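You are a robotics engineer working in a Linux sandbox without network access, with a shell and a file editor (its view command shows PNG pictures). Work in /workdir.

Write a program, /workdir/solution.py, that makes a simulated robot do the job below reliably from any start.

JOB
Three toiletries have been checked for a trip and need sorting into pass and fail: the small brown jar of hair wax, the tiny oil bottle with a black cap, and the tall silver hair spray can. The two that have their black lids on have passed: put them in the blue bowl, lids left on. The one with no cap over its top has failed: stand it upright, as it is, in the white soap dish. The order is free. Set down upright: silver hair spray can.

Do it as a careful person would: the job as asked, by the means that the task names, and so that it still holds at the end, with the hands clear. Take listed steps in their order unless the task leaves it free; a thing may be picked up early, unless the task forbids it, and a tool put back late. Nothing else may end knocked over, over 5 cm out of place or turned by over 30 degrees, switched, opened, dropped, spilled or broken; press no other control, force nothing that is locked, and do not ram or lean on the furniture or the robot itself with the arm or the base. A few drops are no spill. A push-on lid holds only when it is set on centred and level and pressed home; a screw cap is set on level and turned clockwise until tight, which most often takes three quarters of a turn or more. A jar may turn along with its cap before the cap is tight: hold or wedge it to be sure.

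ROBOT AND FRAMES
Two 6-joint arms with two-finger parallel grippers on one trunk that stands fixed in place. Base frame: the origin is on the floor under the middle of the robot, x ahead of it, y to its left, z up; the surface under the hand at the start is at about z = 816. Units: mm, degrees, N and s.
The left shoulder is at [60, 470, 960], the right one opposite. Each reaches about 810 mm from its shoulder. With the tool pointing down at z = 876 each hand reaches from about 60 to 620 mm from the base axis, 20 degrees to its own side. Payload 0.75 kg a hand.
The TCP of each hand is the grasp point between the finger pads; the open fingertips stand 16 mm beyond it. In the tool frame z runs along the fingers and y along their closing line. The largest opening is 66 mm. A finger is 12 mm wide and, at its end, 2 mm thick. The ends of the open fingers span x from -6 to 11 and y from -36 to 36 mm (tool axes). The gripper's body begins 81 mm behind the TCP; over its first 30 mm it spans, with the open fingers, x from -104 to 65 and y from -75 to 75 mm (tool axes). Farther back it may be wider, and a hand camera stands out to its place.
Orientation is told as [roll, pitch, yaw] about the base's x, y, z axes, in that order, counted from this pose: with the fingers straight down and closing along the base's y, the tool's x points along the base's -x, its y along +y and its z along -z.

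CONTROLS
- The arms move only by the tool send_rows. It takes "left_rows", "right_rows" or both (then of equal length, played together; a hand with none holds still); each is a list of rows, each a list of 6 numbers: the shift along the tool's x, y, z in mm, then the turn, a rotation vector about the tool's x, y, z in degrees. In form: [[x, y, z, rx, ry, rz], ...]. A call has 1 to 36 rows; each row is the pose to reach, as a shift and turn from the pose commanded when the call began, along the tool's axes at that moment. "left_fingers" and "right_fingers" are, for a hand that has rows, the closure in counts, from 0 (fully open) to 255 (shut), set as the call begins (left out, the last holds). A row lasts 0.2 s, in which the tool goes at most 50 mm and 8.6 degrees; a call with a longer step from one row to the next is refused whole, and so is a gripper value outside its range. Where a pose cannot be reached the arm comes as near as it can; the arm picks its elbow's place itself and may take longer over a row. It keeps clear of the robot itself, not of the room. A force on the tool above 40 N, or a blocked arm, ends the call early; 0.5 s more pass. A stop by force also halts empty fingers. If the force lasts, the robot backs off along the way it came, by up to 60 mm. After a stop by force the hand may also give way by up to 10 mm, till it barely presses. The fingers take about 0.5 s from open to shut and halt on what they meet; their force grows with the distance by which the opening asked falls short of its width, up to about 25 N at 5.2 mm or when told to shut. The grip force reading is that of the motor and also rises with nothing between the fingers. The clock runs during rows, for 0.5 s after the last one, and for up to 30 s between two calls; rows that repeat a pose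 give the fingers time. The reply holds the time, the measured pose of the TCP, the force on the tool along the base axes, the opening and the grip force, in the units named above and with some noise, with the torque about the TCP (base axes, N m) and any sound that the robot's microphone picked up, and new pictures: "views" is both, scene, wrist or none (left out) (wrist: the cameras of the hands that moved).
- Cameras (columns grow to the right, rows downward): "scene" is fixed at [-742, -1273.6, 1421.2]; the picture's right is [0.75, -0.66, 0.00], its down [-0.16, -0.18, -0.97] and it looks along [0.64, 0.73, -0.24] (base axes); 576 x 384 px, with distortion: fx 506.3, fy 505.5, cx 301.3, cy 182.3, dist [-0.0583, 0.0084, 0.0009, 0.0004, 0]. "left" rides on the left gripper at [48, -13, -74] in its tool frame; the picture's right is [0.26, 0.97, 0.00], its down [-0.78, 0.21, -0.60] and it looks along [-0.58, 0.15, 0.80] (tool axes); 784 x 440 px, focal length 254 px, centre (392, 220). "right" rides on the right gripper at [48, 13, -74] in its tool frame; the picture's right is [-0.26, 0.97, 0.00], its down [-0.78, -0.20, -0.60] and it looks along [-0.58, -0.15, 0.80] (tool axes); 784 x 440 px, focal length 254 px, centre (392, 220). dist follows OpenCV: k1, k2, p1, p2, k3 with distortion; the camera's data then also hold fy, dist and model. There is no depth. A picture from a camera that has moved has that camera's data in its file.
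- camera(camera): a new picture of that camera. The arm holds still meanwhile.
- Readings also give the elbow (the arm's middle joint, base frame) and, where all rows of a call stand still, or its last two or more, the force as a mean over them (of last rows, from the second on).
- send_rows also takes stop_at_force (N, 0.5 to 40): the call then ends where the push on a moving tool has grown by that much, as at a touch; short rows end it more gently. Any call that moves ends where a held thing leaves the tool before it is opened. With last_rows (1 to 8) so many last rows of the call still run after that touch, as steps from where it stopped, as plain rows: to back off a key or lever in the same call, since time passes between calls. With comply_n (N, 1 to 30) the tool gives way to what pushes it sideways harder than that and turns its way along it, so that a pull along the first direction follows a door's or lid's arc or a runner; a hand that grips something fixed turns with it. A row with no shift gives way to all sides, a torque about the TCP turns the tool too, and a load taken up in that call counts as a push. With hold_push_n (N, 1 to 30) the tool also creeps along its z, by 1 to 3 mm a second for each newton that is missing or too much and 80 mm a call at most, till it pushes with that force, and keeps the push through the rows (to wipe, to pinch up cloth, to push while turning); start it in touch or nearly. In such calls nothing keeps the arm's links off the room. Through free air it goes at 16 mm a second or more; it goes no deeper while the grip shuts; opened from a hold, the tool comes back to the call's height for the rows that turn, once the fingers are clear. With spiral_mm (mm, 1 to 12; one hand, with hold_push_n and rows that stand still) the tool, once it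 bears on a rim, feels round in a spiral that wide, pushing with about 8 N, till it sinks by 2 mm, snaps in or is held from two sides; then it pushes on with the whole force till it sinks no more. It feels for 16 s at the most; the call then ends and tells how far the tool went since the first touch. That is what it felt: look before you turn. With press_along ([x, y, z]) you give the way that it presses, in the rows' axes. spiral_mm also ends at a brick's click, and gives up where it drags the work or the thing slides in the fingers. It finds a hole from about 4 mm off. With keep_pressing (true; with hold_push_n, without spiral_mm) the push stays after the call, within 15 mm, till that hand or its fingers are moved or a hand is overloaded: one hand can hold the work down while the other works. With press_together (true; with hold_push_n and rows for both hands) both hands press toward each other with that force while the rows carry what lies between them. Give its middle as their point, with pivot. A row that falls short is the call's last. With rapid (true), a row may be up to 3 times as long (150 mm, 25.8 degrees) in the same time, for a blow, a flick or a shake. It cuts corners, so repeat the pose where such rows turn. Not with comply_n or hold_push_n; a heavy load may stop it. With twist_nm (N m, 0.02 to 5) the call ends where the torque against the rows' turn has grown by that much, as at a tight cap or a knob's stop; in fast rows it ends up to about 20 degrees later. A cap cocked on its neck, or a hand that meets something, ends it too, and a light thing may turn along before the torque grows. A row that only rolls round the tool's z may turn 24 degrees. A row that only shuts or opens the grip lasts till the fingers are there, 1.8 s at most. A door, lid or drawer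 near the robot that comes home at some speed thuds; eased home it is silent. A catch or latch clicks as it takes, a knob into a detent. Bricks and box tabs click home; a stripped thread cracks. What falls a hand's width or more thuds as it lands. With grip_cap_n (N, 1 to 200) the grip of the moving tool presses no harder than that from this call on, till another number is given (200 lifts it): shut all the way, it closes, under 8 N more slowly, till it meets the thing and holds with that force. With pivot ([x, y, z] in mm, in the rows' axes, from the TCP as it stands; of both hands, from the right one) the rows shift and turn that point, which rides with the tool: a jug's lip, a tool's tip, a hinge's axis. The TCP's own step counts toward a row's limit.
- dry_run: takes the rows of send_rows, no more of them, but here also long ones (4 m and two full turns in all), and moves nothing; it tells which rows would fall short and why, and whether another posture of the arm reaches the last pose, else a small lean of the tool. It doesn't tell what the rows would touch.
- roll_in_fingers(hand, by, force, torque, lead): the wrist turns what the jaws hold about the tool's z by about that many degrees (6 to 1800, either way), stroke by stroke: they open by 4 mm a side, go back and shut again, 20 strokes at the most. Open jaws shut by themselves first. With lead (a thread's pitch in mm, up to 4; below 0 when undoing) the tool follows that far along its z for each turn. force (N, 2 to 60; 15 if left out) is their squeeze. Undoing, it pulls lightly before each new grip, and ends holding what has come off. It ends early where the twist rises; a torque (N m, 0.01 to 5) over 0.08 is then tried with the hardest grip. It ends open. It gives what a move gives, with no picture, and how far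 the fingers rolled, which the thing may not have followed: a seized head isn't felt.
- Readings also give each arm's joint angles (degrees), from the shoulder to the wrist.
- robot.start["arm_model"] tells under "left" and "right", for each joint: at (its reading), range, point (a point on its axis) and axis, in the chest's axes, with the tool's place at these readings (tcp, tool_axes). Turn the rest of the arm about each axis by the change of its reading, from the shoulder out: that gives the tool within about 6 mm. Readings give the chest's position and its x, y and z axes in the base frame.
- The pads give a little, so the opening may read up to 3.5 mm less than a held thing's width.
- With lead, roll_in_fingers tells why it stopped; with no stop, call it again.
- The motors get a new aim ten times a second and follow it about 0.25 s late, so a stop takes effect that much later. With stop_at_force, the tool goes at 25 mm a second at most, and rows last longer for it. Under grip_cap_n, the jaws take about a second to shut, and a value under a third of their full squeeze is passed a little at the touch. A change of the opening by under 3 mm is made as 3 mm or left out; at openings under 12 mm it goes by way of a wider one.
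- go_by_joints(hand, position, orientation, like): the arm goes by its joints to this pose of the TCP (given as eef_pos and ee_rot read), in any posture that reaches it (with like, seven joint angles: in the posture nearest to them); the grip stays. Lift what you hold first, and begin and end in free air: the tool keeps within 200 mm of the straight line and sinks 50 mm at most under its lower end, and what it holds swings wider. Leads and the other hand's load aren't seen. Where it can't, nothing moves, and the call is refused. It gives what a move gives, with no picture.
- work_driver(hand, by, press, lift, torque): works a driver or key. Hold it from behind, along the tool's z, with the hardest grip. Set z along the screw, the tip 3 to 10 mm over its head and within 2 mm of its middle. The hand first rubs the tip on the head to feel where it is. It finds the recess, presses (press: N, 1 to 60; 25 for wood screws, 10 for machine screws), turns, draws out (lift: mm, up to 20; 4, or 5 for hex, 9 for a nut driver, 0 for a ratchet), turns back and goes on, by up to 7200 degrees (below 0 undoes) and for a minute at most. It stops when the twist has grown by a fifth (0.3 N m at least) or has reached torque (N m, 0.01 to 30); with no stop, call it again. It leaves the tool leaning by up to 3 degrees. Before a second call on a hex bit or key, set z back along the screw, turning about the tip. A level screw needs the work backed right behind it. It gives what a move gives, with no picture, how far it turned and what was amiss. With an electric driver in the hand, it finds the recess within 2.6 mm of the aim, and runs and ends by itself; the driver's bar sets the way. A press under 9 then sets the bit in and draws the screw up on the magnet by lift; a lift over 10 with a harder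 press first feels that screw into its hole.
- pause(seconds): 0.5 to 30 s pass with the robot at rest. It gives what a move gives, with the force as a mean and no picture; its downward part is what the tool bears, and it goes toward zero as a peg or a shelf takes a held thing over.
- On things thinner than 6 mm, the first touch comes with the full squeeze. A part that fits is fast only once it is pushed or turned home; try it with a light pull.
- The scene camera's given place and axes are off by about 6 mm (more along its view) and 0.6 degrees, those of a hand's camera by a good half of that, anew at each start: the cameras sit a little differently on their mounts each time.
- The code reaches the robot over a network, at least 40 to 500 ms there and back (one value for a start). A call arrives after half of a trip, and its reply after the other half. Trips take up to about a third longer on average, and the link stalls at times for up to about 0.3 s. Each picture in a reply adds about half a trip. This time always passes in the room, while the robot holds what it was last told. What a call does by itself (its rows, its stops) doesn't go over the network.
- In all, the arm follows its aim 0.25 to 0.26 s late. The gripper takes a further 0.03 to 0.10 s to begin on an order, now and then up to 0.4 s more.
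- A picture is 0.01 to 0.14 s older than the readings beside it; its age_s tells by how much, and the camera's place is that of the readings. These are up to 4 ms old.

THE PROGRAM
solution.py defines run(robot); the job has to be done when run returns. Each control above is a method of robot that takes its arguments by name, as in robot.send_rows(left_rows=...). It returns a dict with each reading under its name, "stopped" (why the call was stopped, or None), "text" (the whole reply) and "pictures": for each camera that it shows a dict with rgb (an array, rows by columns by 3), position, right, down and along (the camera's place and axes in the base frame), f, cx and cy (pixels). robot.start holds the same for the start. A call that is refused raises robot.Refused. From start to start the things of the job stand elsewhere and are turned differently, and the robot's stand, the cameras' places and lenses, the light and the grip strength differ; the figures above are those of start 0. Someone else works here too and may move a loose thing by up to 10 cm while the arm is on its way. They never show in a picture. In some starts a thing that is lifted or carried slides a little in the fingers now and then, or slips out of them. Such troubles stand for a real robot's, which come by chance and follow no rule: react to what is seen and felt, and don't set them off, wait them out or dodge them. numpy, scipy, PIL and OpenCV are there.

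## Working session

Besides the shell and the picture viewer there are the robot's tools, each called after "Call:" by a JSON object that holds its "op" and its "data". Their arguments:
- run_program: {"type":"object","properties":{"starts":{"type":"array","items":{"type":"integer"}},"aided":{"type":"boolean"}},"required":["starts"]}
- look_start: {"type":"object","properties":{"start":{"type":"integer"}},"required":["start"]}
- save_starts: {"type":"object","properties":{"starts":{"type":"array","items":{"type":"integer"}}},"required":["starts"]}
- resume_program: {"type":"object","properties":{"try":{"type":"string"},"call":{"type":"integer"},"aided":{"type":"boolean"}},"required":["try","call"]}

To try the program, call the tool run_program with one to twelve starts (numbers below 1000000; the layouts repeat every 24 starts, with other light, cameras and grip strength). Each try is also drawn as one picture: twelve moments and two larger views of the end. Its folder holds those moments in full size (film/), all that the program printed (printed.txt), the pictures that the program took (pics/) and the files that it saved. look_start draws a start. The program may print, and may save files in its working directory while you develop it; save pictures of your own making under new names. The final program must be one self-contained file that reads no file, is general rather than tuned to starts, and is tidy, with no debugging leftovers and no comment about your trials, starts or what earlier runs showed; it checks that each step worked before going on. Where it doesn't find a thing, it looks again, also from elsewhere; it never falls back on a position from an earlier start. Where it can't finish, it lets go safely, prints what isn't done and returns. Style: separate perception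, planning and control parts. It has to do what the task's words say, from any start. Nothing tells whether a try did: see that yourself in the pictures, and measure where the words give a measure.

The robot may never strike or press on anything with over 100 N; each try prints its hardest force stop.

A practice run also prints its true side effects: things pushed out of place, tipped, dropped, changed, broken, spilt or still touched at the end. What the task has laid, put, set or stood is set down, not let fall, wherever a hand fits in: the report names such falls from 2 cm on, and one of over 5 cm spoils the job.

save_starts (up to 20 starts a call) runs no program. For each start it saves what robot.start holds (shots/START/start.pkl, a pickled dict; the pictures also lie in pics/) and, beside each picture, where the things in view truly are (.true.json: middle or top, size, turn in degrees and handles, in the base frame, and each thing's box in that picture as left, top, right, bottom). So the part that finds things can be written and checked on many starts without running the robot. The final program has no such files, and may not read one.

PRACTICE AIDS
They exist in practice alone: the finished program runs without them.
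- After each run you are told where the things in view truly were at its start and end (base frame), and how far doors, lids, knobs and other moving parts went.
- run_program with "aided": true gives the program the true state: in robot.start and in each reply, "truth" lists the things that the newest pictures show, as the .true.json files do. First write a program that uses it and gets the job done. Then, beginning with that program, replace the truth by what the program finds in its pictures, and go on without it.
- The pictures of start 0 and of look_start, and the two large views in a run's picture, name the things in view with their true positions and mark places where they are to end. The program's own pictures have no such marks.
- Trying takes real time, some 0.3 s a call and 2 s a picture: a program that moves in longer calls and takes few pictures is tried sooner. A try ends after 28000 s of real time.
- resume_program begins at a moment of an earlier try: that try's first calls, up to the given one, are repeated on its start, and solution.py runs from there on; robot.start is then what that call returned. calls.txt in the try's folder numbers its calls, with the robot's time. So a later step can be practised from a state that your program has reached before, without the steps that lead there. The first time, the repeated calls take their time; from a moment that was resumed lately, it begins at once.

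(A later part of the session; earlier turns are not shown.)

```bash
cd /workdir && cat src/40_planning.py; cat dev/build.py
```

```text
# ---------------------------------------------------------------- planning

SAFE_Z = COUNTER_Z + CAN.height + 48
VANTAGE_Z = SAFE_Z + 35
COUNTER_SPOTS = grid(np.array([360.0, 20.0, COUNTER_Z]), (60, 360, 0), 20.0)
MARGIN = 14.0
FINGERTIP = np.array([3.5, 0.0, 16.0])
LAST_RESORT = 1e4
FINGER_SECTIONS = ((16, -2, 9, 3), (3, -6, 12, 7), (-10, -11, 15, 12), (-24, -16, 17, 19),
                   (-36, -20, 17, 35), (-50, -25, 17, 42), (-66, -25, 17, 42))
HAND_BODY = np.array([[x, y, z] for x in np.linspace(-104, 65, 8) for y in np.linspace(-75, 75, 7)
                      for z in (-81, -135, -190, -245)]
                     + [[x, y, z] for x, z in ((64, -61), (82, -82)) for y in (-35, 0, 35)])


def hand_points(opening):
    """Points all over the gripper, in the tool frame."""
    fingers = [[x, side * (opening / 2 + y), z] for z, low, high, thick in FINGER_SECTIONS
               for x in (low, high) for y in (0, thick / 2, thick) for side in (-1, 1)]
    return np.vstack([fingers, HAND_BODY])


def opening_to_take(shape):
    return min(shape.width + 20, FULL_OPENING)


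def opening_to_leave(shape):
    return min(1.45 * shape.width, FULL_OPENING)


def park_pose(side):
    return pose_of([295, 420 * side, 1135], tool_rotation(0, 0))


def survey_poses(side):
    return [pose_of([x, 55 + 215 * side, z], tool_rotation(0, lean))
            for x, z, lean in ((320, 1165, 17), (270, 1180, -3))]


def search_areas(near):
    """Patches that cover the counter, each as points around it, from this point outward."""
    spots = [[x, y, COUNTER_Z] for x in (290, 420) for y in range(-360, 361, 120)]
    spots = [near] + sorted(spots, key=lambda spot: np.linalg.norm(spot - near))
    return [np.array([spot + 75 * level(heading) for heading in range(0, 360, 20)]) for spot in spots]


def astray(point):
    """How far the point is from the middle strip of the counter, where nothing rolls off the edge or into the sink."""
    return np.linalg.norm(point[:2] - point[:2].clip(COUNTER_SPOTS.min(axis=0)[:2], COUNTER_SPOTS.max(axis=0)[:2]))


def hover_over(tool):
    """The pose, back along the fingers and then up, at which the hand clears the tallest thing."""
    hover = backed(tool, np.clip((SAFE_Z - tool[2, 3]) / max(-tool[2, 2], 0.1), 140, 140 + 80 * tool[2, 2] ** 4))
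    return shifted(hover, max(0, SAFE_Z - hover[2, 3]) * UP)


def approach_to(tool):
    return [backed(tool, by) for by in (0, 15, 35, 60, 90, 140)] + [hover_over(tool)]


def cheapest(options):
    """Of (cost, option) pairs the cheapest one; (inf, None) if there is none that can be had."""
    return min((pair for pair in options if pair[0] < np.inf), key=lambda pair: pair[0], default=(np.inf, None))


@dataclass
class Grasp:
    """A way to take a thing: the tool's heading and lean, and the distance from the thing's foot."""
    heading: float
    lean: float
    height: float

    def tool(self, pose):
        heading = self.heading
        if leans(pose):
            axis = heading_of(pose[:3, 2])
            heading = axis + 180 * round((heading - axis) / 180)
        point = carry(pose, self.height * UP)
        point[2] = max(point[2], COUNTER_Z + 23)
        rotation = tool_rotation(heading, self.lean)
        return pose_of(point - rotation @ PAD_MIDDLE, rotation)

    def in_hand(self, tool, pose):
        """The thing's pose in the tool frame once the pads have centred it and turned its axis into their plane."""
        pose = np.linalg.inv(tool) @ pose
        axis = unit(pose[:3, 2] * [1, 0, 1])
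        rotation = turn(np.degrees(np.cross(pose[:3, 2], axis))) @ pose[:3, :3]
        return pose_of(carry(pose, self.height * UP) * [1, 0, 1] - self.height * axis, rotation)


@dataclass
class Shove:
    """A way to push a lying thing lengthwise: how far toward its top, and the tool's heading and lean."""
    length: float
    heading: float = 0.0
    lean: float = 0.0

    def outcome(self, pose):
        return shifted(pose, self.length * level(heading_of(pose[:3, 2])))

    def tools(self, shape, pose):
        """The tool's poses before and after the push."""
        ahead, rotation = np.sign(self.length) * level(heading_of(pose[:3, 2])), tool_rotation(self.heading, self.lean)
        end = shape.middle(pose) - shape.height / 2 * ahead
        touching = pose_of(np.r_[end[:2], COUNTER_Z + 10] - rotation @ FINGERTIP, rotation)
        return shifted(touching, -18 * ahead), shifted(touching, abs(self.length) * ahead)


@dataclass
class Target:
    """Where a thing is to go: on a support, or (None) on the counter near a point; upright, or else lying."""
    support: Shape = None
    near: np.ndarray = None
    lying: bool = False


@dataclass
class Berth:
    """A way to set a thing down: on what, where from its middle, the tool's heading, and how far tipped ahead."""
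    support: Shape
    offset: np.ndarray
    heading: float
    tip: float

    def pose(self, scene, shape, in_hand):
        upright = righted(tool_rotation(0, 45) @ in_hand[:3, :3])
        facing = heading_of((upright @ in_hand[:3, :3].T)[:, 1]) - 90
        rotation = turn(self.heading * UP) @ turn([0, self.tip, 0]) @ turn(-facing * UP) @ upright
        base = scene.poses[self.support][:3, 3] if self.support else COUNTER_Z * UP
        pose = pose_of(base + self.offset - shape.height / 2 * rotation[:, 2], rotation)
        return shape.rested(pose, self.support, base)

    def tool(self, scene, shape, in_hand):
        return self.pose(scene, shape, in_hand) @ np.linalg.inv(in_hand)


class Planner:
    """Chooses poses and ways for an arm that keep within its reach and clear of the things."""

    def __init__(self, scene):
        self.scene = scene

    def errand(self, handicaps, shape):
        """The arm, grasp and target for the thing's next move, or None. handicaps: an added cost for each arm.

        It goes to its goal if it can; else it is brought nearer, stood up, or laid so that it can be stood up.
        """
        pose, goal = self.scene.poses[shape], self.scene.poses[GOALS[shape]]
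        middle = shape.middle(pose)
        if lies(pose):
            handy = np.array([350, np.clip(middle[1], -150, 150), COUNTER_Z])
            targets = [(0, Target(near=middle)), (LAST_RESORT, Target(near=handy, lying=True))]
        else:
            detour = 150 if apart(pose, goal) > 200 else LAST_RESORT
            targets = [(0, Target(GOALS[shape])), (detour, Target(near=(middle + goal[:3, 3]) / 2))]
        grasps, best = {arm: self._grasps(arm, shape, pose) for arm in handicaps}, (np.inf, None)
        for (detour, target), arm in itertools.product(targets, handicaps):
            tried = set()
            for cost, grasp in grasps[arm]:
                kind, cost = (grasp.lean, leans(pose) and grasp.heading), cost + detour + handicaps[arm]
                if cost < best[0] and kind not in tried:
                    tried.add(kind)
                    cost += self.berth(arm, shape, grasp.in_hand(grasp.tool(pose), pose), target, best[0] - cost)[0]
                    best = cheapest([best, (cost, (arm, grasp, target))])
        return best[1]

    def shove(self, arms, shape):
        """The arm and the push that bring a lying thing to where it can be taken, or None. The can's top is spared."""
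        pose, points, options = self.scene.poses[shape], hand_points(0), []
        for length in (50, 85, 120) if shape is CAN else (50, 85, 120, -50, -85, -120):
            outcome = Shove(length).outcome(pose)
            solid = shape.solid(outcome)
            room = min(self.scene.room(solid, [shape]), self.scene.clutter_gaps(solid).min(), 40)
            out = astray(shape.middle(outcome))
            if out >= 70 or room <= 3:
                continue
            taking = cheapest(pair for arm in arms for pair in self._grasps(arm, shape, outcome))[0]
            cost = min(taking, 300) + 0.5 * abs(length) + 3 * out - 5 * room
            for arm, aside, lean in itertools.product(arms, range(-90, 91, 15), range(-42, 49, 6)):
                shove = Shove(length, arm.heading_to(pose[:3, 3]) + aside, lean)
                start, end = shove.tools(shape, pose)
                tools = approach_to(start) + [(start + end) / 2, end, backed(end, 50), backed(end, 100)]
                strain = 0.4 * (abs(aside) + abs(lean)) + self._strain(arm, tools, points, [shape])
                options.append((cost + strain, (arm, shove)))
        return cheapest(options)[1]

    def _strain(self, arm, tools, points, but):
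        """How flat these poses are, and how near they bring joints to their limits and the points to things."""
        leeway, lean = np.inf, 180 - tilt_of(tools[0])
        if lean > 75:
            return np.inf
        for tool in tools:
            leeway = min(leeway, arm.leeway(tool))
            if leeway < 2:
                return np.inf
        swept = np.vstack([carry(tool, points) for tool in tools])
        gaps = self.scene.gaps(swept, but)
        if min(gaps.values(), default=np.inf) < 3 or swept[:, 2].min() < COUNTER_Z:
            return np.inf
        low = swept[swept[:, 2] < COUNTER_Z + CLUTTER_HEIGHT]
        return (3 * max(0, 12 - leeway) + 2 * max(0, lean - 54) + 40 * (self.scene.heights(low) < 0).any()
                + sum(4 * max(0, (30 if shape is CAN else MARGIN) - gap) for shape, gap in gaps.items()))

    def _grasps(self, arm, shape, pose):
        """The ways in which the arm can take the thing, the easiest first, each with its cost."""
        points, ahead = hand_points(opening_to_take(shape)), arm.heading_to(shape.middle(pose))
        if leans(pose):
            axis, heights = heading_of(pose[:3, 2]), np.arange(40, 141, 20) if shape is CAN else [shape.grip - 8]
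            options = [(0.4 * abs(lean) + abs(height - 0.55 * shape.height), Grasp(axis + back, lean, height))
                       for back in (0, 180) for lean in range(-42, 55, 6) for height in heights]
        else:
            options = [(0.4 * abs(aside) + abs(lean - 12), Grasp(ahead + aside, lean, shape.grip))
                       for aside in range(-90, 91, 15) for lean in range(0, 55, 6)]
        rated = []
        for cost, grasp in options:
            rated.append((cost + self._strain(arm, approach_to(grasp.tool(pose)), points, [shape]), grasp))
        return sorted((pair for pair in rated if pair[0] < np.inf), key=lambda pair: pair[0])

    def _offsets(self, arm, shape, target):
        """Places for the thing, each with its cost. The first in the bowl leaves room for the next."""
        if target.support is DISH:
            return [(0, np.zeros(3))]
        if target.support is BOWL:
            centre = self.scene.poses[BOWL][:3, 3]
            ahead = arm.heading_to(centre)
            if not self.scene.contents(BOWL):
                return [(3 * abs(out - 42 + shape.radius), out * level(ahead)) for out in range(2, 34, 4)]
            places = [(2 * out + 15 * max(0, out - 38) + 0.1 * abs(aside), out * level(ahead + 180 + aside))
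                      for out in range(0, 56, 2) for aside in range(-180, 180, 15)]
            rooms = [self._room_at(shape, centre + place + 35 * UP, [BOWL]) for _, place in places]
            return [(cost + 15 * max(0, 5 - room), place)
                    for (cost, place), room in zip(places, rooms) if 1 < room < 9]
        spots = np.vstack([target.near * [1, 1, 0] + COUNTER_Z * UP, COUNTER_SPOTS])
        rooms = [min(self._room_at(shape, spot + z * UP, []) for z in (20, BOWL.height)) for spot in spots]
        rooms = np.minimum(rooms, self.scene.clutter_gaps(spots) - shape.radius)
        return [(0.5 * np.linalg.norm((spot - target.near)[:2]) + max(0, 45 - room), spot * [1, 1, 0])
                for spot, room in zip(spots, rooms) if room > 10]

    def _room_at(self, shape, point, but):
        return self.scene.room(point[None], [shape, *but]) - shape.radius

    def berth(self, arm, shape, in_hand, target, limit=np.inf):
        """The cost of the easiest way to set the held thing down, if it is under the limit, and that way."""
        base = self.scene.poses[target.support][:3, 3] if target.support else np.zeros(3)
        if target.lying:
            turns = [(abs(angle_between(aside, 90 - tip) - 120), aside, tip)
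                     for aside in range(-180, 180, 15) for tip in (90, -90)]
        else:
            tips = (0, 7, 14) if target.support is BOWL else (0,)
            asides = range(-90, 91, 15) if target.support else range(-180, 180, 15)
            turns = [(0.4 * abs(aside) + 3 * tip, aside, tip) for aside in asides for tip in tips]
        offsets = self._offsets(arm, shape, target)
        least = cheapest(offsets)[0]
        options = [(cost - least + more, offset, aside, tip) for cost, offset in offsets for more, aside, tip in turns]
        options.sort(key=lambda option: option[0])
        points, best = hand_points(opening_to_leave(shape)), (np.inf, None)
        for cost, offset, aside, tip in options[:2500]:
            if cost >= min(best[0], limit):
                break
            berth = Berth(target.support, offset, arm.heading_to(base + offset) + aside, tip)
            tool = berth.tool(self.scene, shape, in_hand)
            tools = [tool, shifted(tool, 35 * UP), shifted(tool, 80 * UP), backed(tool, 40), backed(tool, 100)]
            cost += self._strain(arm, tools, points, [shape])
            if cost < best[0] and target.lying:
                regrasp = Grasp(heading_of((tool @ in_hand)[:3, 2]), -33, shape.grip - 8).tool(tool @ in_hand)
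                cost += self._strain(arm, approach_to(regrasp), points, [shape])
            if cost < best[0]:
                solid = shape.solid(tool @ in_hand)
                bare = target.support or self.scene.clutter_gaps(solid).min() > 10
                if bare and self.scene.room(solid, [shape, target.support]) > 1:
                    best = cost, berth
        return best

    def lookout(self, arm, tool, support):
        """A pose as high as this one but beside the support, near the arm's way, with the support in view."""
        points, options = np.vstack([hand_points(arm.opening), arm.load.solid(arm.in_hand)]), []
        for heading, aside in itertools.product(range(0, 360, 15), range(-60, 61, 20)):
            swung = turn_about(tool[:3, 3], turn(aside * UP)) @ tool
            option = shifted(swung, (support.radius + arm.load.radius + 25) * level(heading))
            unseen = 1 - arm.view.seen_from(option @ arm.calibration.mount).shows(self.scene.solid(support)).mean()
            cost = 800 * unseen ** 2 + 3 * astray(option[:3, 3]) + apart(option, arm.pose) + 0.5 * abs(aside)
            options.append((cost + self._strain(arm, [option], points, [arm.load]), option))
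        return cheapest(options + [(LAST_RESORT, tool)])[1]

    @staticmethod
    def vantage(arm, points):
        """A pose above all things from which the empty hand's camera looks down on most of the points, or None."""
        point, mount, options = points.mean(axis=0), arm.calibration.mount, []
        for aside, lean, ahead in itertools.product((0, -40, 40, -80, 80), range(-8, 61, 4), (8, 14, 20, 26)):
            rotation = tool_rotation(arm.heading_to(point) + aside, lean)
            sight, camera = rotation @ turn([0, -ahead, 0])[:, 2], rotation @ mount[:3, 3]
            tool = pose_of(point + sight * (VANTAGE_Z + camera[2] - point[2]) / sight[2] - camera, rotation)
            if arm.leeway(tool) > 8 and tool[0, 3] < COUNTER_CELLS[:, 0].max() - 70:
                unseen = 1 - arm.calibration.first_view.seen_from(tool @ mount).shows(points).mean()
                options.append((200 * unseen + abs(lean + ahead - 15) + 0.2 * (abs(aside) + abs(lean)), tool))
        return cheapest(options)[1]

    @staticmethod
    def at_height(arm, tool, height):
        """The pose at this height, drawn in toward the shoulder as far as the arm needs."""
        tool = shifted(tool, (height - tool[2, 3]) * UP)
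        inward = -level(arm.heading_to(tool[:3, 3]))
        options = (shifted(tool, by * inward) for by in range(0, 200, 10))
        return next((option for option in options if arm.leeway(option) > 2), tool)

    def route(self, arm, goal):
        """To a height, across, and on to the goal: an empty hand over all things, a load as low as clears them."""
        start = arm.pose
        if not arm.load:
            height = max(start[2, 3], goal[2, 3], SAFE_Z)
            return [self.at_height(arm, start, height), self.at_height(arm, goal, height), goal]
        points = np.vstack([hand_points(arm.opening), arm.load.solid(arm.in_hand)])
        for height in np.arange(min(start[2, 3], goal[2, 3]), SAFE_Z + 150, 3):
            ends = self.at_height(arm, start, height), self.at_height(arm, goal, height)
            swept = np.vstack([carry(tool, points) for tool in arm.way(*ends, np.linspace(0, 1, 16))])
            low = swept[swept[:, 2] < COUNTER_Z + CLUTTER_HEIGHT + MARGIN]
            if (self.scene.heights(low) > MARGIN - 1).all() and self.scene.room(swept, [arm.load]) > MARGIN - 1:
                break
        return [*ends, goal]
import glob,sys
src=''.join(open(f).read() for f in sorted(glob.glob('/workdir/src/*.py'))).rstrip()+'\n'
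open('/workdir/dev/sol.py','w').write(src)
if len(sys.argv)>1:
    extra=''.join(open('/workdir/dev/'+f).read() for f in sys.argv[1:] if f!='final')
    open('/workdir/solution.py','w').write(src+extra)
```

```bash
cd /workdir && cp -r src dev/src_v8 && python3 dev/build.py final && python3 -m py_compile solution.py && awk 'length>120' solution.py | wc -l && grep -n -B3 -A2 '^# -----' solution.py | cut -c1-70 | head -60; grep -nE 'open\(|pickle|truth|print\(' solution.py | cut -c1-150; cp solution.py dev/final_v8.py; md5sum solution.py
```

```text
0
17-UP = np.array([0.0, 0.0, 1.0])
18-
19-
20:# ---------------------------------------------------------------- 
21-
22-def pose_of(position=(0, 0, 0), rotation=None):
--
107-    return turn(heading * UP) @ turn([0, -lean, 0]) @ FINGERS_DOWN
108-
109-
110:# ----------------------------------------------------------------
111-
112-class Linkage:
--
165-        return np.clip(angles + short * np.array([0, 0.5, 1, 0, -0
166-
167-
168:# ----------------------------------------------------------------
169-
170-class Shape:
--
378-SHAPES = (JAR, CAN, BOTTLE, BOWL, DISH)
379-
380-
381:# ----------------------------------------------------------------
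382-
383-DIRECTIONS = 16
--
1057-                   for other in GOALS if other is not shape and G
1058-
1059-
1060:# ---------------------------------------------------------------
1061-
1062-SAFE_Z = COUNTER_Z + CAN.height + 48
--
1379-        return [*ends, goal]
1380-
1381-
1382:# ---------------------------------------------------------------
1383-
1384-class Setback(Exception):
--
1535-        return Shot(reply["pictures"][self.hand], self.reading, s
1536-
1537-
1538:# ---------------------------------------------------------------
1539-
1540-class Job:
762:    """How an arm's readings differ from the truth, as learnt from its pictures."""
1755:            print(f"Setback: {setback}.")
1834:        print(f"{'Done' if shape in job.done else 'NOT DONE'}: the {shape.name} in the {goal.name}.")
88ee93e43da19ceb9490513f9258808e  solution.py
```

Call:
{"op": "run_program", "data": {"starts": [63000,63001,63002,63003,63004,63005,63006,63007,63008,63009,63010,63011]}}

```text
start 63000: the program ran to its end; ended at 236 s after 131 calls; force stops 0; side effects: none; picture: runs/022_start63000/film.png
truly, at the start (base frame, mm): hair wax tin middle [283.0, -90.0, 850.0], turned -90.0 degrees; small plastic bowl middle [355.0, -263.0, 852.0], turned 40.0 degrees; oil dropper bottle middle [243.0, -10.0, 856.0], turned -90.0 degrees; hair spray can middle [443.0, 9.0, 910.0], turned 107.0 degrees; soap dish top [439.0, 181.0, 826.0], turned -169.0 degrees; spray button middle [443.0, 9.0, 1013.0], slid to -0.0 (shut 0.0, open 3.0); lid middle [243.0, -10.0, 890.0], turned -90.0 degrees; wax tin lid middle [283.0, -90.0, 880.0], turned -90.0 degrees; pumice stone middle [393.0, -80.0, 833.0], turned -90.0 degrees; soap dish middle [439.0, 181.0,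 828.0], turned -169.0 degrees
truly, at the end (base frame, mm): hair wax tin middle [367.0, -257.0, 857.0], turned -41.0 degrees; small plastic bowl middle [354.0, -265.0, 852.0], turned 37.0 degrees; oil dropper bottle middle [333.0, -280.0, 864.0], turned -125.0 degrees; hair spray can middle [439.0, 181.0, 919.0], turned 119.0 degrees; soap dish top [439.0, 181.0, 826.0], turned -169.0 degrees; lid middle [333.0, -280.0, 898.0], turned -125.0 degrees; spray button middle [439.0, 181.0, 1022.0], slid to -0.0 (shut 0.0, open 3.0); wax tin lid middle [367.0, -257.0, 887.0], turned -41.0 degrees; soap dish middle [439.0, 181.0, 828.0], turned -169.0 degrees; sponge middle [580.0, 420.0, 832.0]; toothbrush middle [530.0, -600.0, 824.0], turned -95.0 degrees; nail brush middle [580.0, 530.0, 833.0], turned -5.0 degrees
truly, parts that move: spray button slides from 0 (shut) to 3 (open) mm: -0 at the start, -0 to -0 on the way, -0 at the end; drain stopper slides from 0 (shut) to 11 (open) mm: -0 at the start, -0 to -0 on the way, -0 at the end; soap pump slides from 0 (shut) to 15 (open) mm: -0 at the start, -0 to -0 on the way, -0 at the end; right cupboard door turns from 0 (shut) to 95 (open) degrees: 0 at the start, 0 to 0 on the way, 0 at the end; left cupboard door turns from 0 (shut) to 95 (open) degrees: 0 at the start, 0 to 0 on the way, 0 at the end
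Done: the hair wax jar in the blue bowl.
Done: the oil bottle in the blue bowl.
Done: the hair spray can in the soap dish.

start 63001: the program ran to its end; ended at 310 s after 132 calls; force stops 0; side effects: none; picture: runs/022_start63001/film.png
truly, at the start (base frame, mm): hair wax tin middle [330.0, 27.0, 850.0], turned -90.0 degrees; small plastic bowl middle [394.0, -204.0, 852.0], turned -147.0 degrees; oil dropper bottle middle [290.0, 107.0, 856.0], turned -90.0 degrees; hair spray can middle [422.0, 221.0, 910.0], turned 60.0 degrees; soap dish top [334.0, 346.0, 826.0], turned 44.0 degrees; spray button middle [422.0, 221.0, 1013.0], slid to -0.0 (shut 0.0, open 3.0); wax tin lid middle [330.0, 27.0, 880.0], turned -90.0 degrees; lid middle [290.0, 107.0, 890.0], turned -90.0 degrees; soap dish middle [334.0, 346.0, 828.0], turned 44.0 degrees; pumice stone middle [440.0, 37.0, 833.0], turned -90.0 degrees; sponge middle [580.0, 470.0, 832.0]
truly, at the end (base frame, mm): hair wax tin middle [406.0, -196.0, 857.0], turned -112.0 degrees; small plastic bowl middle [395.0, -205.0, 852.0], turned -147.0 degrees; oil dropper bottle middle [378.0, -227.0, 866.0], turned -121.0 degrees; hair spray can middle [335.0, 346.0, 919.0], turned 71.0 degrees; soap dish top [334.0, 346.0, 826.0], turned 44.0 degrees; spray button middle [335.0, 346.0, 1022.0], slid to -0.0 (shut 0.0, open 3.0); lid middle [380.0, -226.0, 900.0], turned -121.0 degrees; soap dish middle [334.0, 346.0, 828.0], turned 44.0 degrees; wax tin lid middle [407.0, -196.0, 887.0], turned -112.0 degrees; toothbrush middle [530.0, -550.0, 824.0], turned -95.0 degrees; sponge middle [580.0, 470.0, 832.0]; nail brush middle [580.0, 580.0, 833.0], turned -5.0 degrees
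truly, parts that move: spray button slides from 0 (shut) to 3 (open) mm: -0 at the start, -0 to -0 on the way, -0 at the end; soap pump slides from 0 (shut) to 15 (open) mm: -0 at the start, -0 to -0 on the way, -0 at the end; drain stopper slides from 0 (shut) to 11 (open) mm: -0 at the start, -0 to -0 on the way, -0 at the end; right cupboard door turns from 0 (shut) to 95 (open) degrees: 0 at the start, 0 to 0 on the way, 0 at the end
Done: the hair wax jar in the blue bowl.
Done: the oil bottle in the blue bowl.
Done: the hair spray can in the soap dish.

start 63002: the program ran to its end; ended at 270 s after 124 calls; force stops 0; side effects: none; picture: runs/022_start63002/film.png
truly, at the start (base frame, mm): hair wax tin middle [330.0, 79.0, 850.0], turned -90.0 degrees; small plastic bowl middle [371.0, -170.0, 852.0], turned 31.0 degrees; oil dropper bottle middle [290.0, 159.0, 856.0], turned -90.0 degrees; hair spray can middle [416.0, 199.0, 910.0], turned 27.0 degrees; soap dish top [375.0, 355.0, 826.0], turned 32.0 degrees; spray button middle [416.0, 199.0, 1013.0], slid to -0.0 (shut 0.0, open 3.0); wax tin lid middle [330.0, 79.0, 880.0], turned -90.0 degrees; soap dish middle [375.0, 355.0, 828.0], turned 32.0 degrees; lid middle [290.0, 159.0, 890.0], turned -90.0 degrees; pumice stone middle [440.0, 89.0, 833.0], turned -90.0 degrees; sponge middle [580.0, 520.0, 832.0]; nail brush middle [580.0, 630.0, 833.0], turned -5.0 degrees; scrubbing brush middle [740.0, 573.0, 858.0], turned -85.0 degrees
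truly, at the end (base frame, mm): hair wax tin middle [382.0, -160.0, 857.0], turned -109.0 degrees; small plastic bowl middle [372.0, -170.0, 852.0], turned 30.0 degrees; oil dropper bottle middle [352.0, -188.0, 864.0], turned -124.0 degrees; hair spray can middle [373.0, 356.0, 919.0], turned 44.0 degrees; soap dish top [375.0, 355.0, 826.0], turned 32.0 degrees; spray button middle [373.0, 356.0, 1022.0], slid to -0.0 (shut 0.0, open 3.0); soap dish middle [375.0, 355.0, 828.0], turned 32.0 degrees; lid middle [351.0, -187.0, 899.0], turned -124.0 degrees; wax tin lid middle [382.0, -160.0, 887.0], turned -109.0 degrees; toothbrush middle [530.0, -500.0, 824.0], turned -95.0 degrees; sponge middle [580.0, 520.0, 832.0]; toothbrush middle [600.0, -490.0, 824.0], turned -86.0 degrees
truly, parts that move: spray button slides from 0 (shut) to 3 (open) mm: -0 at the start, -0 to -0 on the way, -0 at the end; soap pump slides from 0 (shut) to 15 (open) mm: -0 at the start, -0 to -0 on the way, -0 at the end; right cupboard door turns from 0 (shut) to 95 (open) degrees: 0 at the start, 0 to 0 on the way, 0 at the end; left cupboard door turns from 0 (shut) to 95 (open) degrees: 0 at the start, 0 to 0 on the way, 0 at the end
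Done: the hair wax jar in the blue bowl.
Done: the oil bottle in the blue bowl.
Done: the hair spray can in the soap dish.

start 63003: the program ran to its end; ended at 306 s after 126 calls; force stops 0; side effects: none; picture: runs/022_start63003/film.png
truly, at the start (base frame, mm): hair wax tin middle [330.0, 81.0, 850.0], turned -90.0 degrees; small plastic bowl middle [323.0, -80.0, 852.0], turned -73.0 degrees; oil dropper bottle middle [290.0, 161.0, 856.0], turned -90.0 degrees; hair spray can middle [275.0, 314.0, 910.0], turned -120.0 degrees; soap dish top [420.0, 351.0, 826.0], turned -2.0 degrees; spray button middle [275.0, 314.0, 1013.0], slid to -0.0 (shut 0.0, open 3.0); toothbrush middle [530.0, -500.0, 824.0], turned -95.0 degrees; toothbrush middle [600.0, -490.0, 824.0], turned -86.0 degrees; lid middle [290.0, 161.0, 890.0], turned -90.0 degrees; comb middle [540.0, -750.0, 818.0], turned -83.0 degrees; tumbler middle [730.0, -420.0, 862.0], turned -90.0 degrees; wax tin lid middle [330.0, 81.0, 880.0], turned -90.0 degrees; soap dish middle [420.0, 351.0, 828.0], turned -2.0 degrees; bar of soap middle [650.0, -710.0, 831.0], turned -102.0 degrees; top toiletry drawer middle [443.0, -643.0, 657.0], slid to 0.0 (shut 0.0, open 400.0); toothbrush pot middle [770.0, -550.0, 866.0], turned -90.0 degrees
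truly, at the end (base frame, mm): hair wax tin middle [329.0, -93.0, 857.0], turned -130.0 degrees; small plastic bowl middle [323.0, -80.0, 852.0], turned -74.0 degrees; oil dropper bottle middle [313.0, -55.0, 864.0], turned -82.0 degrees; hair spray can middle [421.0, 351.0, 919.0], turned -103.0 degrees; soap dish top [420.0, 351.0, 826.0], turned -2.0 degrees; spray button middle [421.0, 351.0, 1022.0], slid to -0.0 (shut 0.0, open 3.0); soap dish middle [420.0, 351.0, 828.0], turned -2.0 degrees; wax tin lid middle [329.0, -93.0, 887.0], turned -130.0 degrees; toothbrush middle [530.0, -500.0, 824.0], turned -95.0 degrees; lid middle [312.0, -56.0, 898.0], turned -82.0 degrees; sponge middle [580.0, 520.0, 832.0]
truly, parts that move: spray button slides from 0 (shut) to 3 (open) mm: -0 at the start, -0 to -0 on the way, -0 at the end; top toiletry drawer slides from 0 (shut) to 400 (open) mm: 0 at the start, 0 to 0 on the way, 0 at the end; soap pump slides from 0 (shut) to 15 (open) mm: -0 at the start, -0 to -0 on the way, -0 at the end; right cupboard door turns from 0 (shut) to 95 (open) degrees: 0 at the start, 0 to 0 on the way, 0 at the end; left cupboard door turns from 0 (shut) to 95 (open) degrees: 0 at the start, 0 to 0 on the way, 0 at the end
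Done: the hair wax jar in the blue bowl.
Done: the oil bottle in the blue bowl.
Done: the hair spray can in the soap dish.

start 63004: the program ran to its end; ended at 308 s after 129 calls; force stops 0; side effects: none; picture: runs/022_start63004/film.png
truly, at the start (base frame, mm): hair wax tin middle [380.0, -39.0, 850.0], turned -90.0 degrees; small plastic bowl middle [448.0, -236.0, 852.0], turned -92.0 degrees; oil dropper bottle middle [340.0, 41.0, 856.0], turned -90.0 degrees; hair spray can middle [306.0, 111.0, 910.0], turned -87.0 degrees; soap dish top [378.0, 298.0, 826.0], turned -119.0 degrees; spray button middle [306.0, 111.0, 1013.0], slid to -0.0 (shut 0.0, open 3.0); wax tin lid middle [380.0, -39.0, 880.0], turned -90.0 degrees; lid middle [340.0, 41.0, 890.0], turned -90.0 degrees; soap dish middle [378.0, 298.0, 828.0], turned -119.0 degrees; pumice stone middle [490.0, -29.0, 833.0], turned -90.0 degrees
truly, at the end (base frame, mm): hair wax tin middle [456.0, -225.0, 857.0], turned -124.0 degrees; small plastic bowl middle [444.0, -234.0, 852.0], turned -88.0 degrees; oil dropper bottle middle [418.0, -242.0, 864.0], turned -117.0 degrees; hair spray can middle [378.0, 297.0, 919.0], turned -60.0 degrees; soap dish top [378.0, 298.0, 826.0], turned -119.0 degrees; spray button middle [378.0, 297.0, 1022.0], slid to -0.0 (shut 0.0, open 3.0); lid middle [418.0, -242.0, 899.0], turned -117.0 degrees; soap dish middle [378.0, 298.0, 828.0], turned -119.0 degrees; wax tin lid middle [456.0, -225.0, 887.0], turned -124.0 degrees
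truly, parts that move: spray button slides from 0 (shut) to 3 (open) mm: -0 at the start, -0 to -0 on the way, -0 at the end; drain stopper slides from 0 (shut) to 11 (open) mm: -0 at the start, -0 to -0 on the way, -0 at the end; right cupboard door turns from 0 (shut) to 95 (open) degrees: 0 at the start, 0 to 0 on the way, 0 at the end; left cupboard door turns from 0 (shut) to 95 (open) degrees: 0 at the start, 0 to 0 on the way, 0 at the end
Done: the hair wax jar in the blue bowl.
Done: the oil bottle in the blue bowl.
Done: the hair spray can in the soap dish.

start 63005: the program ran to its end; ended at 319 s after 160 calls; force stops 0; side effects: none; picture: runs/022_start63005/film.png
truly, at the start (base frame, mm): hair wax tin middle [380.0, 7.0, 850.0], turned -90.0 degrees; small plastic bowl middle [418.0, -196.0, 852.0], turned -113.0 degrees; oil dropper bottle middle [340.0, 87.0, 856.0], turned -90.0 degrees; hair spray can middle [414.0, 130.0, 910.0], turned 22.0 degrees; soap dish top [428.0, 268.0, 826.0], turned -147.0 degrees; spray button middle [414.0, 130.0, 1013.0], slid to -0.0 (shut 0.0, open 3.0); lid middle [340.0, 87.0, 890.0], turned -90.0 degrees; wax tin lid middle [380.0, 7.0, 880.0], turned -90.0 degrees; soap dish middle [428.0, 268.0, 828.0], turned -147.0 degrees; pumice stone middle [490.0, 17.0, 833.0], turned -90.0 degrees
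truly, at the end (base frame, mm): hair wax tin middle [429.0, -186.0, 857.0], turned -112.0 degrees; small plastic bowl middle [418.0, -196.0, 852.0], turned -113.0 degrees; oil dropper bottle middle [398.0, -213.0, 864.0], turned -120.0 degrees; hair spray can middle [428.0, 269.0, 919.0], turned 36.0 degrees; soap dish top [428.0, 268.0, 826.0], turned -147.0 degrees; spray button middle [428.0, 269.0, 1022.0], slid to -0.0 (shut 0.0, open 3.0); lid middle [399.0, -214.0, 898.0], turned -120.0 degrees; soap dish middle [428.0, 268.0, 828.0], turned -147.0 degrees; wax tin lid middle [429.0, -186.0, 887.0], turned -112.0 degrees; toothbrush middle [580.0, -550.0, 824.0], turned -95.0 degrees
truly, parts that move: spray button slides from 0 (shut) to 3 (open) mm: -0 at the start, -0 to -0 on the way, -0 at the end; right cupboard door turns from 0 (shut) to 95 (open) degrees: 0 at the start, 0 to 0 on the way, 0 at the end; left cupboard door turns from 0 (shut) to 95 (open) degrees: 0 at the start, 0 to 0 on the way, 0 at the end
Setback: the oil bottle has slid in the fingers.
Done: the hair wax jar in the blue bowl.
Done: the oil bottle in the blue bowl.
Done: the hair spray can in the soap dish.

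start 63006: the program ran to its end; ended at 249 s after 130 calls; force stops 0; side effects: none; picture: runs/022_start63006/film.png
truly, at the start (base frame, mm): hair wax tin middle [330.0, 42.0, 850.0], turned -90.0 degrees; small plastic bowl middle [310.0, -148.0, 852.0], turned 79.0 degrees; oil dropper bottle middle [290.0, 122.0, 856.0], turned -90.0 degrees; hair spray can middle [472.0, 232.0, 910.0], turned -82.0 degrees; soap dish top [455.0, 365.0, 826.0], turned 86.0 degrees; wax tin lid middle [330.0, 42.0, 880.0], turned -90.0 degrees; lid middle [290.0, 122.0, 890.0], turned -90.0 degrees; spray button middle [472.0, 232.0, 1013.0], slid to -0.0 (shut 0.0, open 3.0); pumice stone middle [440.0, 52.0, 833.0], turned -90.0 degrees; soap dish middle [455.0, 365.0, 828.0], turned 86.0 degrees
truly, at the end (base frame, mm): hair wax tin middle [314.0, -139.0, 857.0], turned -98.0 degrees; small plastic bowl middle [306.0, -151.0, 852.0], turned 79.0 degrees; oil dropper bottle middle [287.0, -172.0, 865.0], turned -91.0 degrees; hair spray can middle [455.0, 365.0, 919.0], turned -68.0 degrees; spray button middle [455.0, 365.0, 1022.0], slid to -0.0 (shut 0.0, open 3.0); lid middle [293.0, -177.0, 898.0], turned -91.0 degrees; soap dish middle [455.0, 365.0, 828.0], turned 86.0 degrees; wax tin lid middle [314.0, -139.0, 887.0], turned -98.0 degrees; toothbrush middle [530.0, -500.0, 824.0], turned -95.0 degrees; sponge middle [580.0, 520.0, 832.0]; toothbrush middle [600.0, -490.0, 824.0], turned -86.0 degrees
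truly, parts that move: spray button slides from 0 (shut) to 3 (open) mm: -0 at the start, -0 to -0 on the way, -0 at the end; soap pump slides from 0 (shut) to 15 (open) mm: -0 at the start, -0 to -0 on the way, -0 at the end; drain stopper slides from 0 (shut) to 11 (open) mm: -0 at the start, -0 to -0 on the way, -0 at the end; right cupboard door turns from 0 (shut) to 95 (open) degrees: 0 at the start, 0 to 0 on the way, 0 at the end; left cupboard door turns from 0 (shut) to 95 (open) degrees: 0 at the start, 0 to 0 on the way, 0 at the end
Done: the hair wax jar in the blue bowl.
Done: the oil bottle in the blue bowl.
Done: the hair spray can in the soap dish.

start 63007: the program ran to its end; ended at 282 s after 127 calls; force stops 0; side effects: none; picture: runs/022_start63007/film.png
truly, at the start (base frame, mm): hair wax tin middle [330.0, 31.0, 850.0], turned -90.0 degrees; small plastic bowl middle [343.0, -119.0, 852.0], turned 167.0 degrees; oil dropper bottle middle [290.0, 111.0, 856.0], turned -90.0 degrees; hair spray can middle [358.0, 153.0, 910.0], turned -124.0 degrees; soap dish top [351.0, 385.0, 826.0], turned -71.0 degrees; spray button middle [358.0, 153.0, 1013.0], slid to -0.0 (shut 0.0, open 3.0); wax tin lid middle [330.0, 31.0, 880.0], turned -90.0 degrees; lid middle [290.0, 111.0, 890.0], turned -90.0 degrees; pumice stone middle [440.0, 41.0, 833.0], turned -90.0 degrees; soap dish middle [351.0, 385.0, 828.0], turned -71.0 degrees
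truly, at the end (base frame, mm): hair wax tin middle [353.0, -108.0, 857.0], turned -100.0 degrees; small plastic bowl middle [344.0, -119.0, 852.0], turned 167.0 degrees; oil dropper bottle middle [327.0, -140.0, 864.0], turned -112.0 degrees; hair spray can middle [351.0, 385.0, 919.0], turned -94.0 degrees; soap dish top [351.0, 385.0, 826.0], turned -71.0 degrees; spray button middle [351.0, 385.0, 1022.0], slid to -0.0 (shut 0.0, open 3.0); soap dish middle [351.0, 385.0, 828.0], turned -71.0 degrees; lid middle [328.0, -140.0, 899.0], turned -112.0 degrees; toothbrush middle [530.0, -500.0, 824.0], turned -95.0 degrees; wax tin lid middle [353.0, -108.0, 887.0], turned -100.0 degrees; sponge middle [580.0, 520.0, 832.0]; toothbrush middle [600.0, -490.0, 824.0], turned -86.0 degrees
truly, parts that move: spray button slides from 0 (shut) to 3 (open) mm: -0 at the start, -0 to -0 on the way, -0 at the end; right cupboard door turns from 0 (shut) to 95 (open) degrees: 0 at the start, 0 to 0 on the way, 0 at the end; left cupboard door turns from 0 (shut) to 95 (open) degrees: 0 at the start, 0 to 0 on the way, 0 at the end
Done: the hair wax jar in the blue bowl.
Done: the oil bottle in the blue bowl.
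Done: the hair spray can in the soap dish.

start 63008: the program ran to its end; ended at 280 s after 151 calls; force stops 0; side effects: none; picture: runs/022_start63008/film.png
truly, at the start (base frame, mm): hair wax tin middle [366.0, -40.0, 850.0], turned -90.0 degrees; small plastic bowl middle [351.0, -207.0, 852.0], turned 113.0 degrees; oil dropper bottle middle [326.0, 40.0, 856.0], turned -90.0 degrees; hair spray can middle [446.0, 73.0, 910.0], turned 98.0 degrees; soap dish top [310.0, 268.0, 826.0], turned -130.0 degrees; spray button middle [446.0, 73.0, 1013.0], slid to -0.0 (shut 0.0, open 3.0); wax tin lid middle [366.0, -40.0, 880.0], turned -90.0 degrees; lid middle [326.0, 40.0, 890.0], turned -90.0 degrees; soap dish middle [310.0, 268.0, 828.0], turned -130.0 degrees; pumice stone middle [476.0, -30.0, 833.0], turned -90.0 degrees
truly, at the end (base frame, mm): hair wax tin middle [362.0, -197.0, 857.0], turned -72.0 degrees; small plastic bowl middle [351.0, -207.0, 852.0], turned 113.0 degrees; oil dropper bottle middle [332.0, -225.0, 864.0], turned -121.0 degrees; hair spray can middle [310.0, 269.0, 919.0], turned 113.0 degrees; spray button middle [310.0, 269.0, 1022.0], slid to -0.0 (shut 0.0, open 3.0); lid middle [331.0, -225.0, 898.0], turned -121.0 degrees; wax tin lid middle [362.0, -197.0, 887.0], turned -72.0 degrees; soap dish middle [310.0, 268.0, 828.0], turned -130.0 degrees; toothbrush middle [530.0, -550.0, 824.0], turned -95.0 degrees; sponge middle [580.0, 470.0, 832.0]; nail brush middle [580.0, 580.0, 833.0], turned -5.0 degrees; toothbrush middle [600.0, -540.0, 824.0], turned -86.0 degrees
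truly, parts that move: spray button slides from 0 (shut) to 3 (open) mm: -0 at the start, -0 to -0 on the way, -0 at the end; drain stopper slides from 0 (shut) to 11 (open) mm: -0 at the start, -0 to -0 on the way, -0 at the end; soap pump slides from 0 (shut) to 15 (open) mm: -0 at the start, -0 to -0 on the way, -0 at the end; right cupboard door turns from 0 (shut) to 95 (open) degrees: 0 at the start, 0 to 0 on the way, 0 at the end; left cupboard door turns from 0 (shut) to 95 (open) degrees: 0 at the start, 0 to 0 on the way, 0 at the end
Setback: the hair spray can has slid in the fingers.
Done: the hair wax jar in the blue bowl.
Done: the oil bottle in the blue bowl.
Done: the hair spray can in the soap dish.

start 63009: the program ran to its end; ended at 367 s after 190 calls; force stops 0; side effects: none; picture: runs/022_start63009/film.png
truly, at the start (base frame, mm): hair wax tin middle [330.0, 19.0, 850.0], turned -90.0 degrees; small plastic bowl middle [384.0, -181.0, 852.0], turned -89.0 degrees; oil dropper bottle middle [290.0, 99.0, 856.0], turned -90.0 degrees; hair spray can middle [375.0, 219.0, 910.0], turned 102.0 degrees; soap dish top [370.0, 352.0, 826.0], turned -60.0 degrees; spray button middle [375.0, 219.0, 1013.0], slid to -0.0 (shut 0.0, open 3.0); wax tin lid middle [330.0, 19.0, 880.0], turned -90.0 degrees; lid middle [290.0, 99.0, 890.0], turned -90.0 degrees; pumice stone middle [440.0, 29.0, 833.0], turned -90.0 degrees; soap dish middle [370.0, 352.0, 828.0], turned -60.0 degrees; sponge middle [580.0, 470.0, 832.0]; nail brush middle [580.0, 580.0, 833.0], turned -5.0 degrees
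truly, at the end (base frame, mm): hair wax tin middle [396.0, -172.0, 857.0], turned -127.0 degrees; small plastic bowl middle [383.0, -181.0, 852.0], turned -89.0 degrees; oil dropper bottle middle [363.0, -198.0, 863.0], turned -119.0 degrees; hair spray can middle [371.0, 352.0, 919.0], turned 119.0 degrees; spray button middle [371.0, 352.0, 1022.0], slid to -0.0 (shut 0.0, open 3.0); soap dish middle [370.0, 352.0, 828.0], turned -60.0 degrees; lid middle [362.0, -197.0, 898.0], turned -119.0 degrees; wax tin lid middle [396.0, -172.0, 887.0], turned -127.0 degrees; toothbrush middle [530.0, -550.0, 824.0], turned -95.0 degrees; sponge middle [580.0, 470.0, 832.0]; nail brush middle [580.0, 580.0, 833.0], turned -5.0 degrees
truly, parts that move: spray button slides from 0 (shut) to 3 (open) mm: -0 at the start, -0 to -0 on the way, -0 at the end; right cupboard door turns from 0 (shut) to 95 (open) degrees: 0 at the start, 0 to 0 on the way, 0 at the end; left cupboard door turns from 0 (shut) to 95 (open) degrees: 0 at the start, 0 to 0 on the way, 0 at the end
Setback: the hair wax jar has slid in the fingers.
Setback: the oil bottle has slid in the fingers.
Done: the hair wax jar in the blue bowl.
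Done: the oil bottle in the blue bowl.
Done: the hair spray can in the soap dish.

start 63010: the program ran to its end; ended at 327 s after 182 calls; force stops 0; side effects: none; picture: runs/022_start63010/film.png
truly, at the start (base frame, mm): hair wax tin middle [330.0, -3.0, 850.0], turned -90.0 degrees; small plastic bowl middle [327.0, -221.0, 852.0], turned -80.0 degrees; oil dropper bottle middle [290.0, 77.0, 856.0], turned -90.0 degrees; hair spray can middle [408.0, 130.0, 910.0], turned 63.0 degrees; soap dish top [416.0, 277.0, 826.0], turned 147.0 degrees; spray button middle [408.0, 130.0, 1013.0], slid to -0.0 (shut 0.0, open 3.0); wax tin lid middle [330.0, -3.0, 880.0], turned -90.0 degrees; lid middle [290.0, 77.0, 890.0], turned -90.0 degrees; soap dish middle [416.0, 277.0, 828.0], turned 147.0 degrees; pumice stone middle [440.0, 7.0, 833.0], turned -90.0 degrees; sponge middle [580.0, 470.0, 832.0]
truly, at the end (base frame, mm): hair wax tin middle [338.0, -211.0, 857.0], turned -107.0 degrees; small plastic bowl middle [327.0, -221.0, 852.0], turned -81.0 degrees; oil dropper bottle middle [308.0, -240.0, 864.0], turned -113.0 degrees; hair spray can middle [416.0, 278.0, 919.0], turned 80.0 degrees; soap dish top [416.0, 277.0, 826.0], turned 147.0 degrees; spray button middle [416.0, 278.0, 1022.0], slid to -0.0 (shut 0.0, open 3.0); lid middle [307.0, -239.0, 898.0], turned -113.0 degrees; wax tin lid middle [338.0, -211.0, 887.0], turned -107.0 degrees; soap dish middle [416.0, 277.0, 828.0], turned 147.0 degrees; toothbrush middle [530.0, -550.0, 824.0], turned -95.0 degrees; sponge middle [580.0, 470.0, 832.0]; nail brush middle [580.0, 580.0, 833.0], turned -5.0 degrees; toothbrush middle [600.0, -540.0, 824.0], turned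 -86.0 degrees
truly, parts that move: spray button slides from 0 (shut) to 3 (open) mm: -0 at the start, -0 to -0 on the way, -0 at the end; soap pump slides from 0 (shut) to 15 (open) mm: -0 at the start, -0 to -0 on the way, -0 at the end; right cupboard door turns from 0 (shut) to 95 (open) degrees: 0 at the start, 0 to 0 on the way, 0 at the end; left cupboard door turns from 0 (shut) to 95 (open) degrees: 0 at the start, 0 to 0 on the way, 0 at the end
Setback: the hair spray can has slid in the fingers.
Setback: the hair spray can has slid in the fingers.
Done: the hair wax jar in the blue bowl.
Done: the oil bottle in the blue bowl.
Done: the hair spray can in the soap dish.

start 63011: the program ran to its end; ended at 298 s after 127 calls; force stops 0; side effects: none; picture: runs/022_start63011/film.png
truly, at the start (base frame, mm): hair wax tin middle [330.0, 20.0, 850.0], turned -90.0 degrees; small plastic bowl middle [366.0, -162.0, 852.0], turned 56.0 degrees; oil dropper bottle middle [290.0, 100.0, 856.0], turned -90.0 degrees; hair spray can middle [278.0, 163.0, 910.0], turned -56.0 degrees; soap dish top [368.0, 361.0, 826.0], turned 21.0 degrees; spray button middle [278.0, 163.0, 1013.0], slid to -0.0 (shut 0.0, open 3.0); wax tin lid middle [330.0, 20.0, 880.0], turned -90.0 degrees; lid middle [290.0, 100.0, 890.0], turned -90.0 degrees; pumice stone middle [440.0, 30.0, 833.0], turned -90.0 degrees; soap dish middle [368.0, 361.0, 828.0], turned 21.0 degrees
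truly, at the end (base frame, mm): hair wax tin middle [378.0, -150.0, 857.0], turned -104.0 degrees; small plastic bowl middle [367.0, -161.0, 852.0], turned 57.0 degrees; oil dropper bottle middle [350.0, -181.0, 864.0], turned -120.0 degrees; hair spray can middle [366.0, 361.0, 919.0], turned -21.0 degrees; spray button middle [366.0, 361.0, 1022.0], slid to -0.0 (shut 0.0, open 3.0); soap dish middle [368.0, 361.0, 828.0], turned 21.0 degrees; lid middle [350.0, -181.0, 899.0], turned -120.0 degrees; wax tin lid middle [378.0, -150.0, 887.0], turned -104.0 degrees; toothbrush middle [530.0, -550.0, 824.0], turned -95.0 degrees; sponge middle [580.0, 470.0, 832.0]; nail brush middle [580.0, 580.0, 833.0], turned -5.0 degrees; toothbrush middle [600.0, -540.0, 824.0], turned -86.0 degrees
truly, parts that move: spray button slides from 0 (shut) to 3 (open) mm: -0 at the start, -0 to -0 on the way, -0 at the end; right cupboard door turns from 0 (shut) to 95 (open) degrees: 0 at the start, 0 to 0 on the way, 0 at the end; left cupboard door turns from 0 (shut) to 95 (open) degrees: 0 at the start, 0 to 0 on the way, 0 at the end
Done: the hair wax jar in the blue bowl.
Done: the oil bottle in the blue bowl.
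Done: the hair spray can in the soap dish.
```

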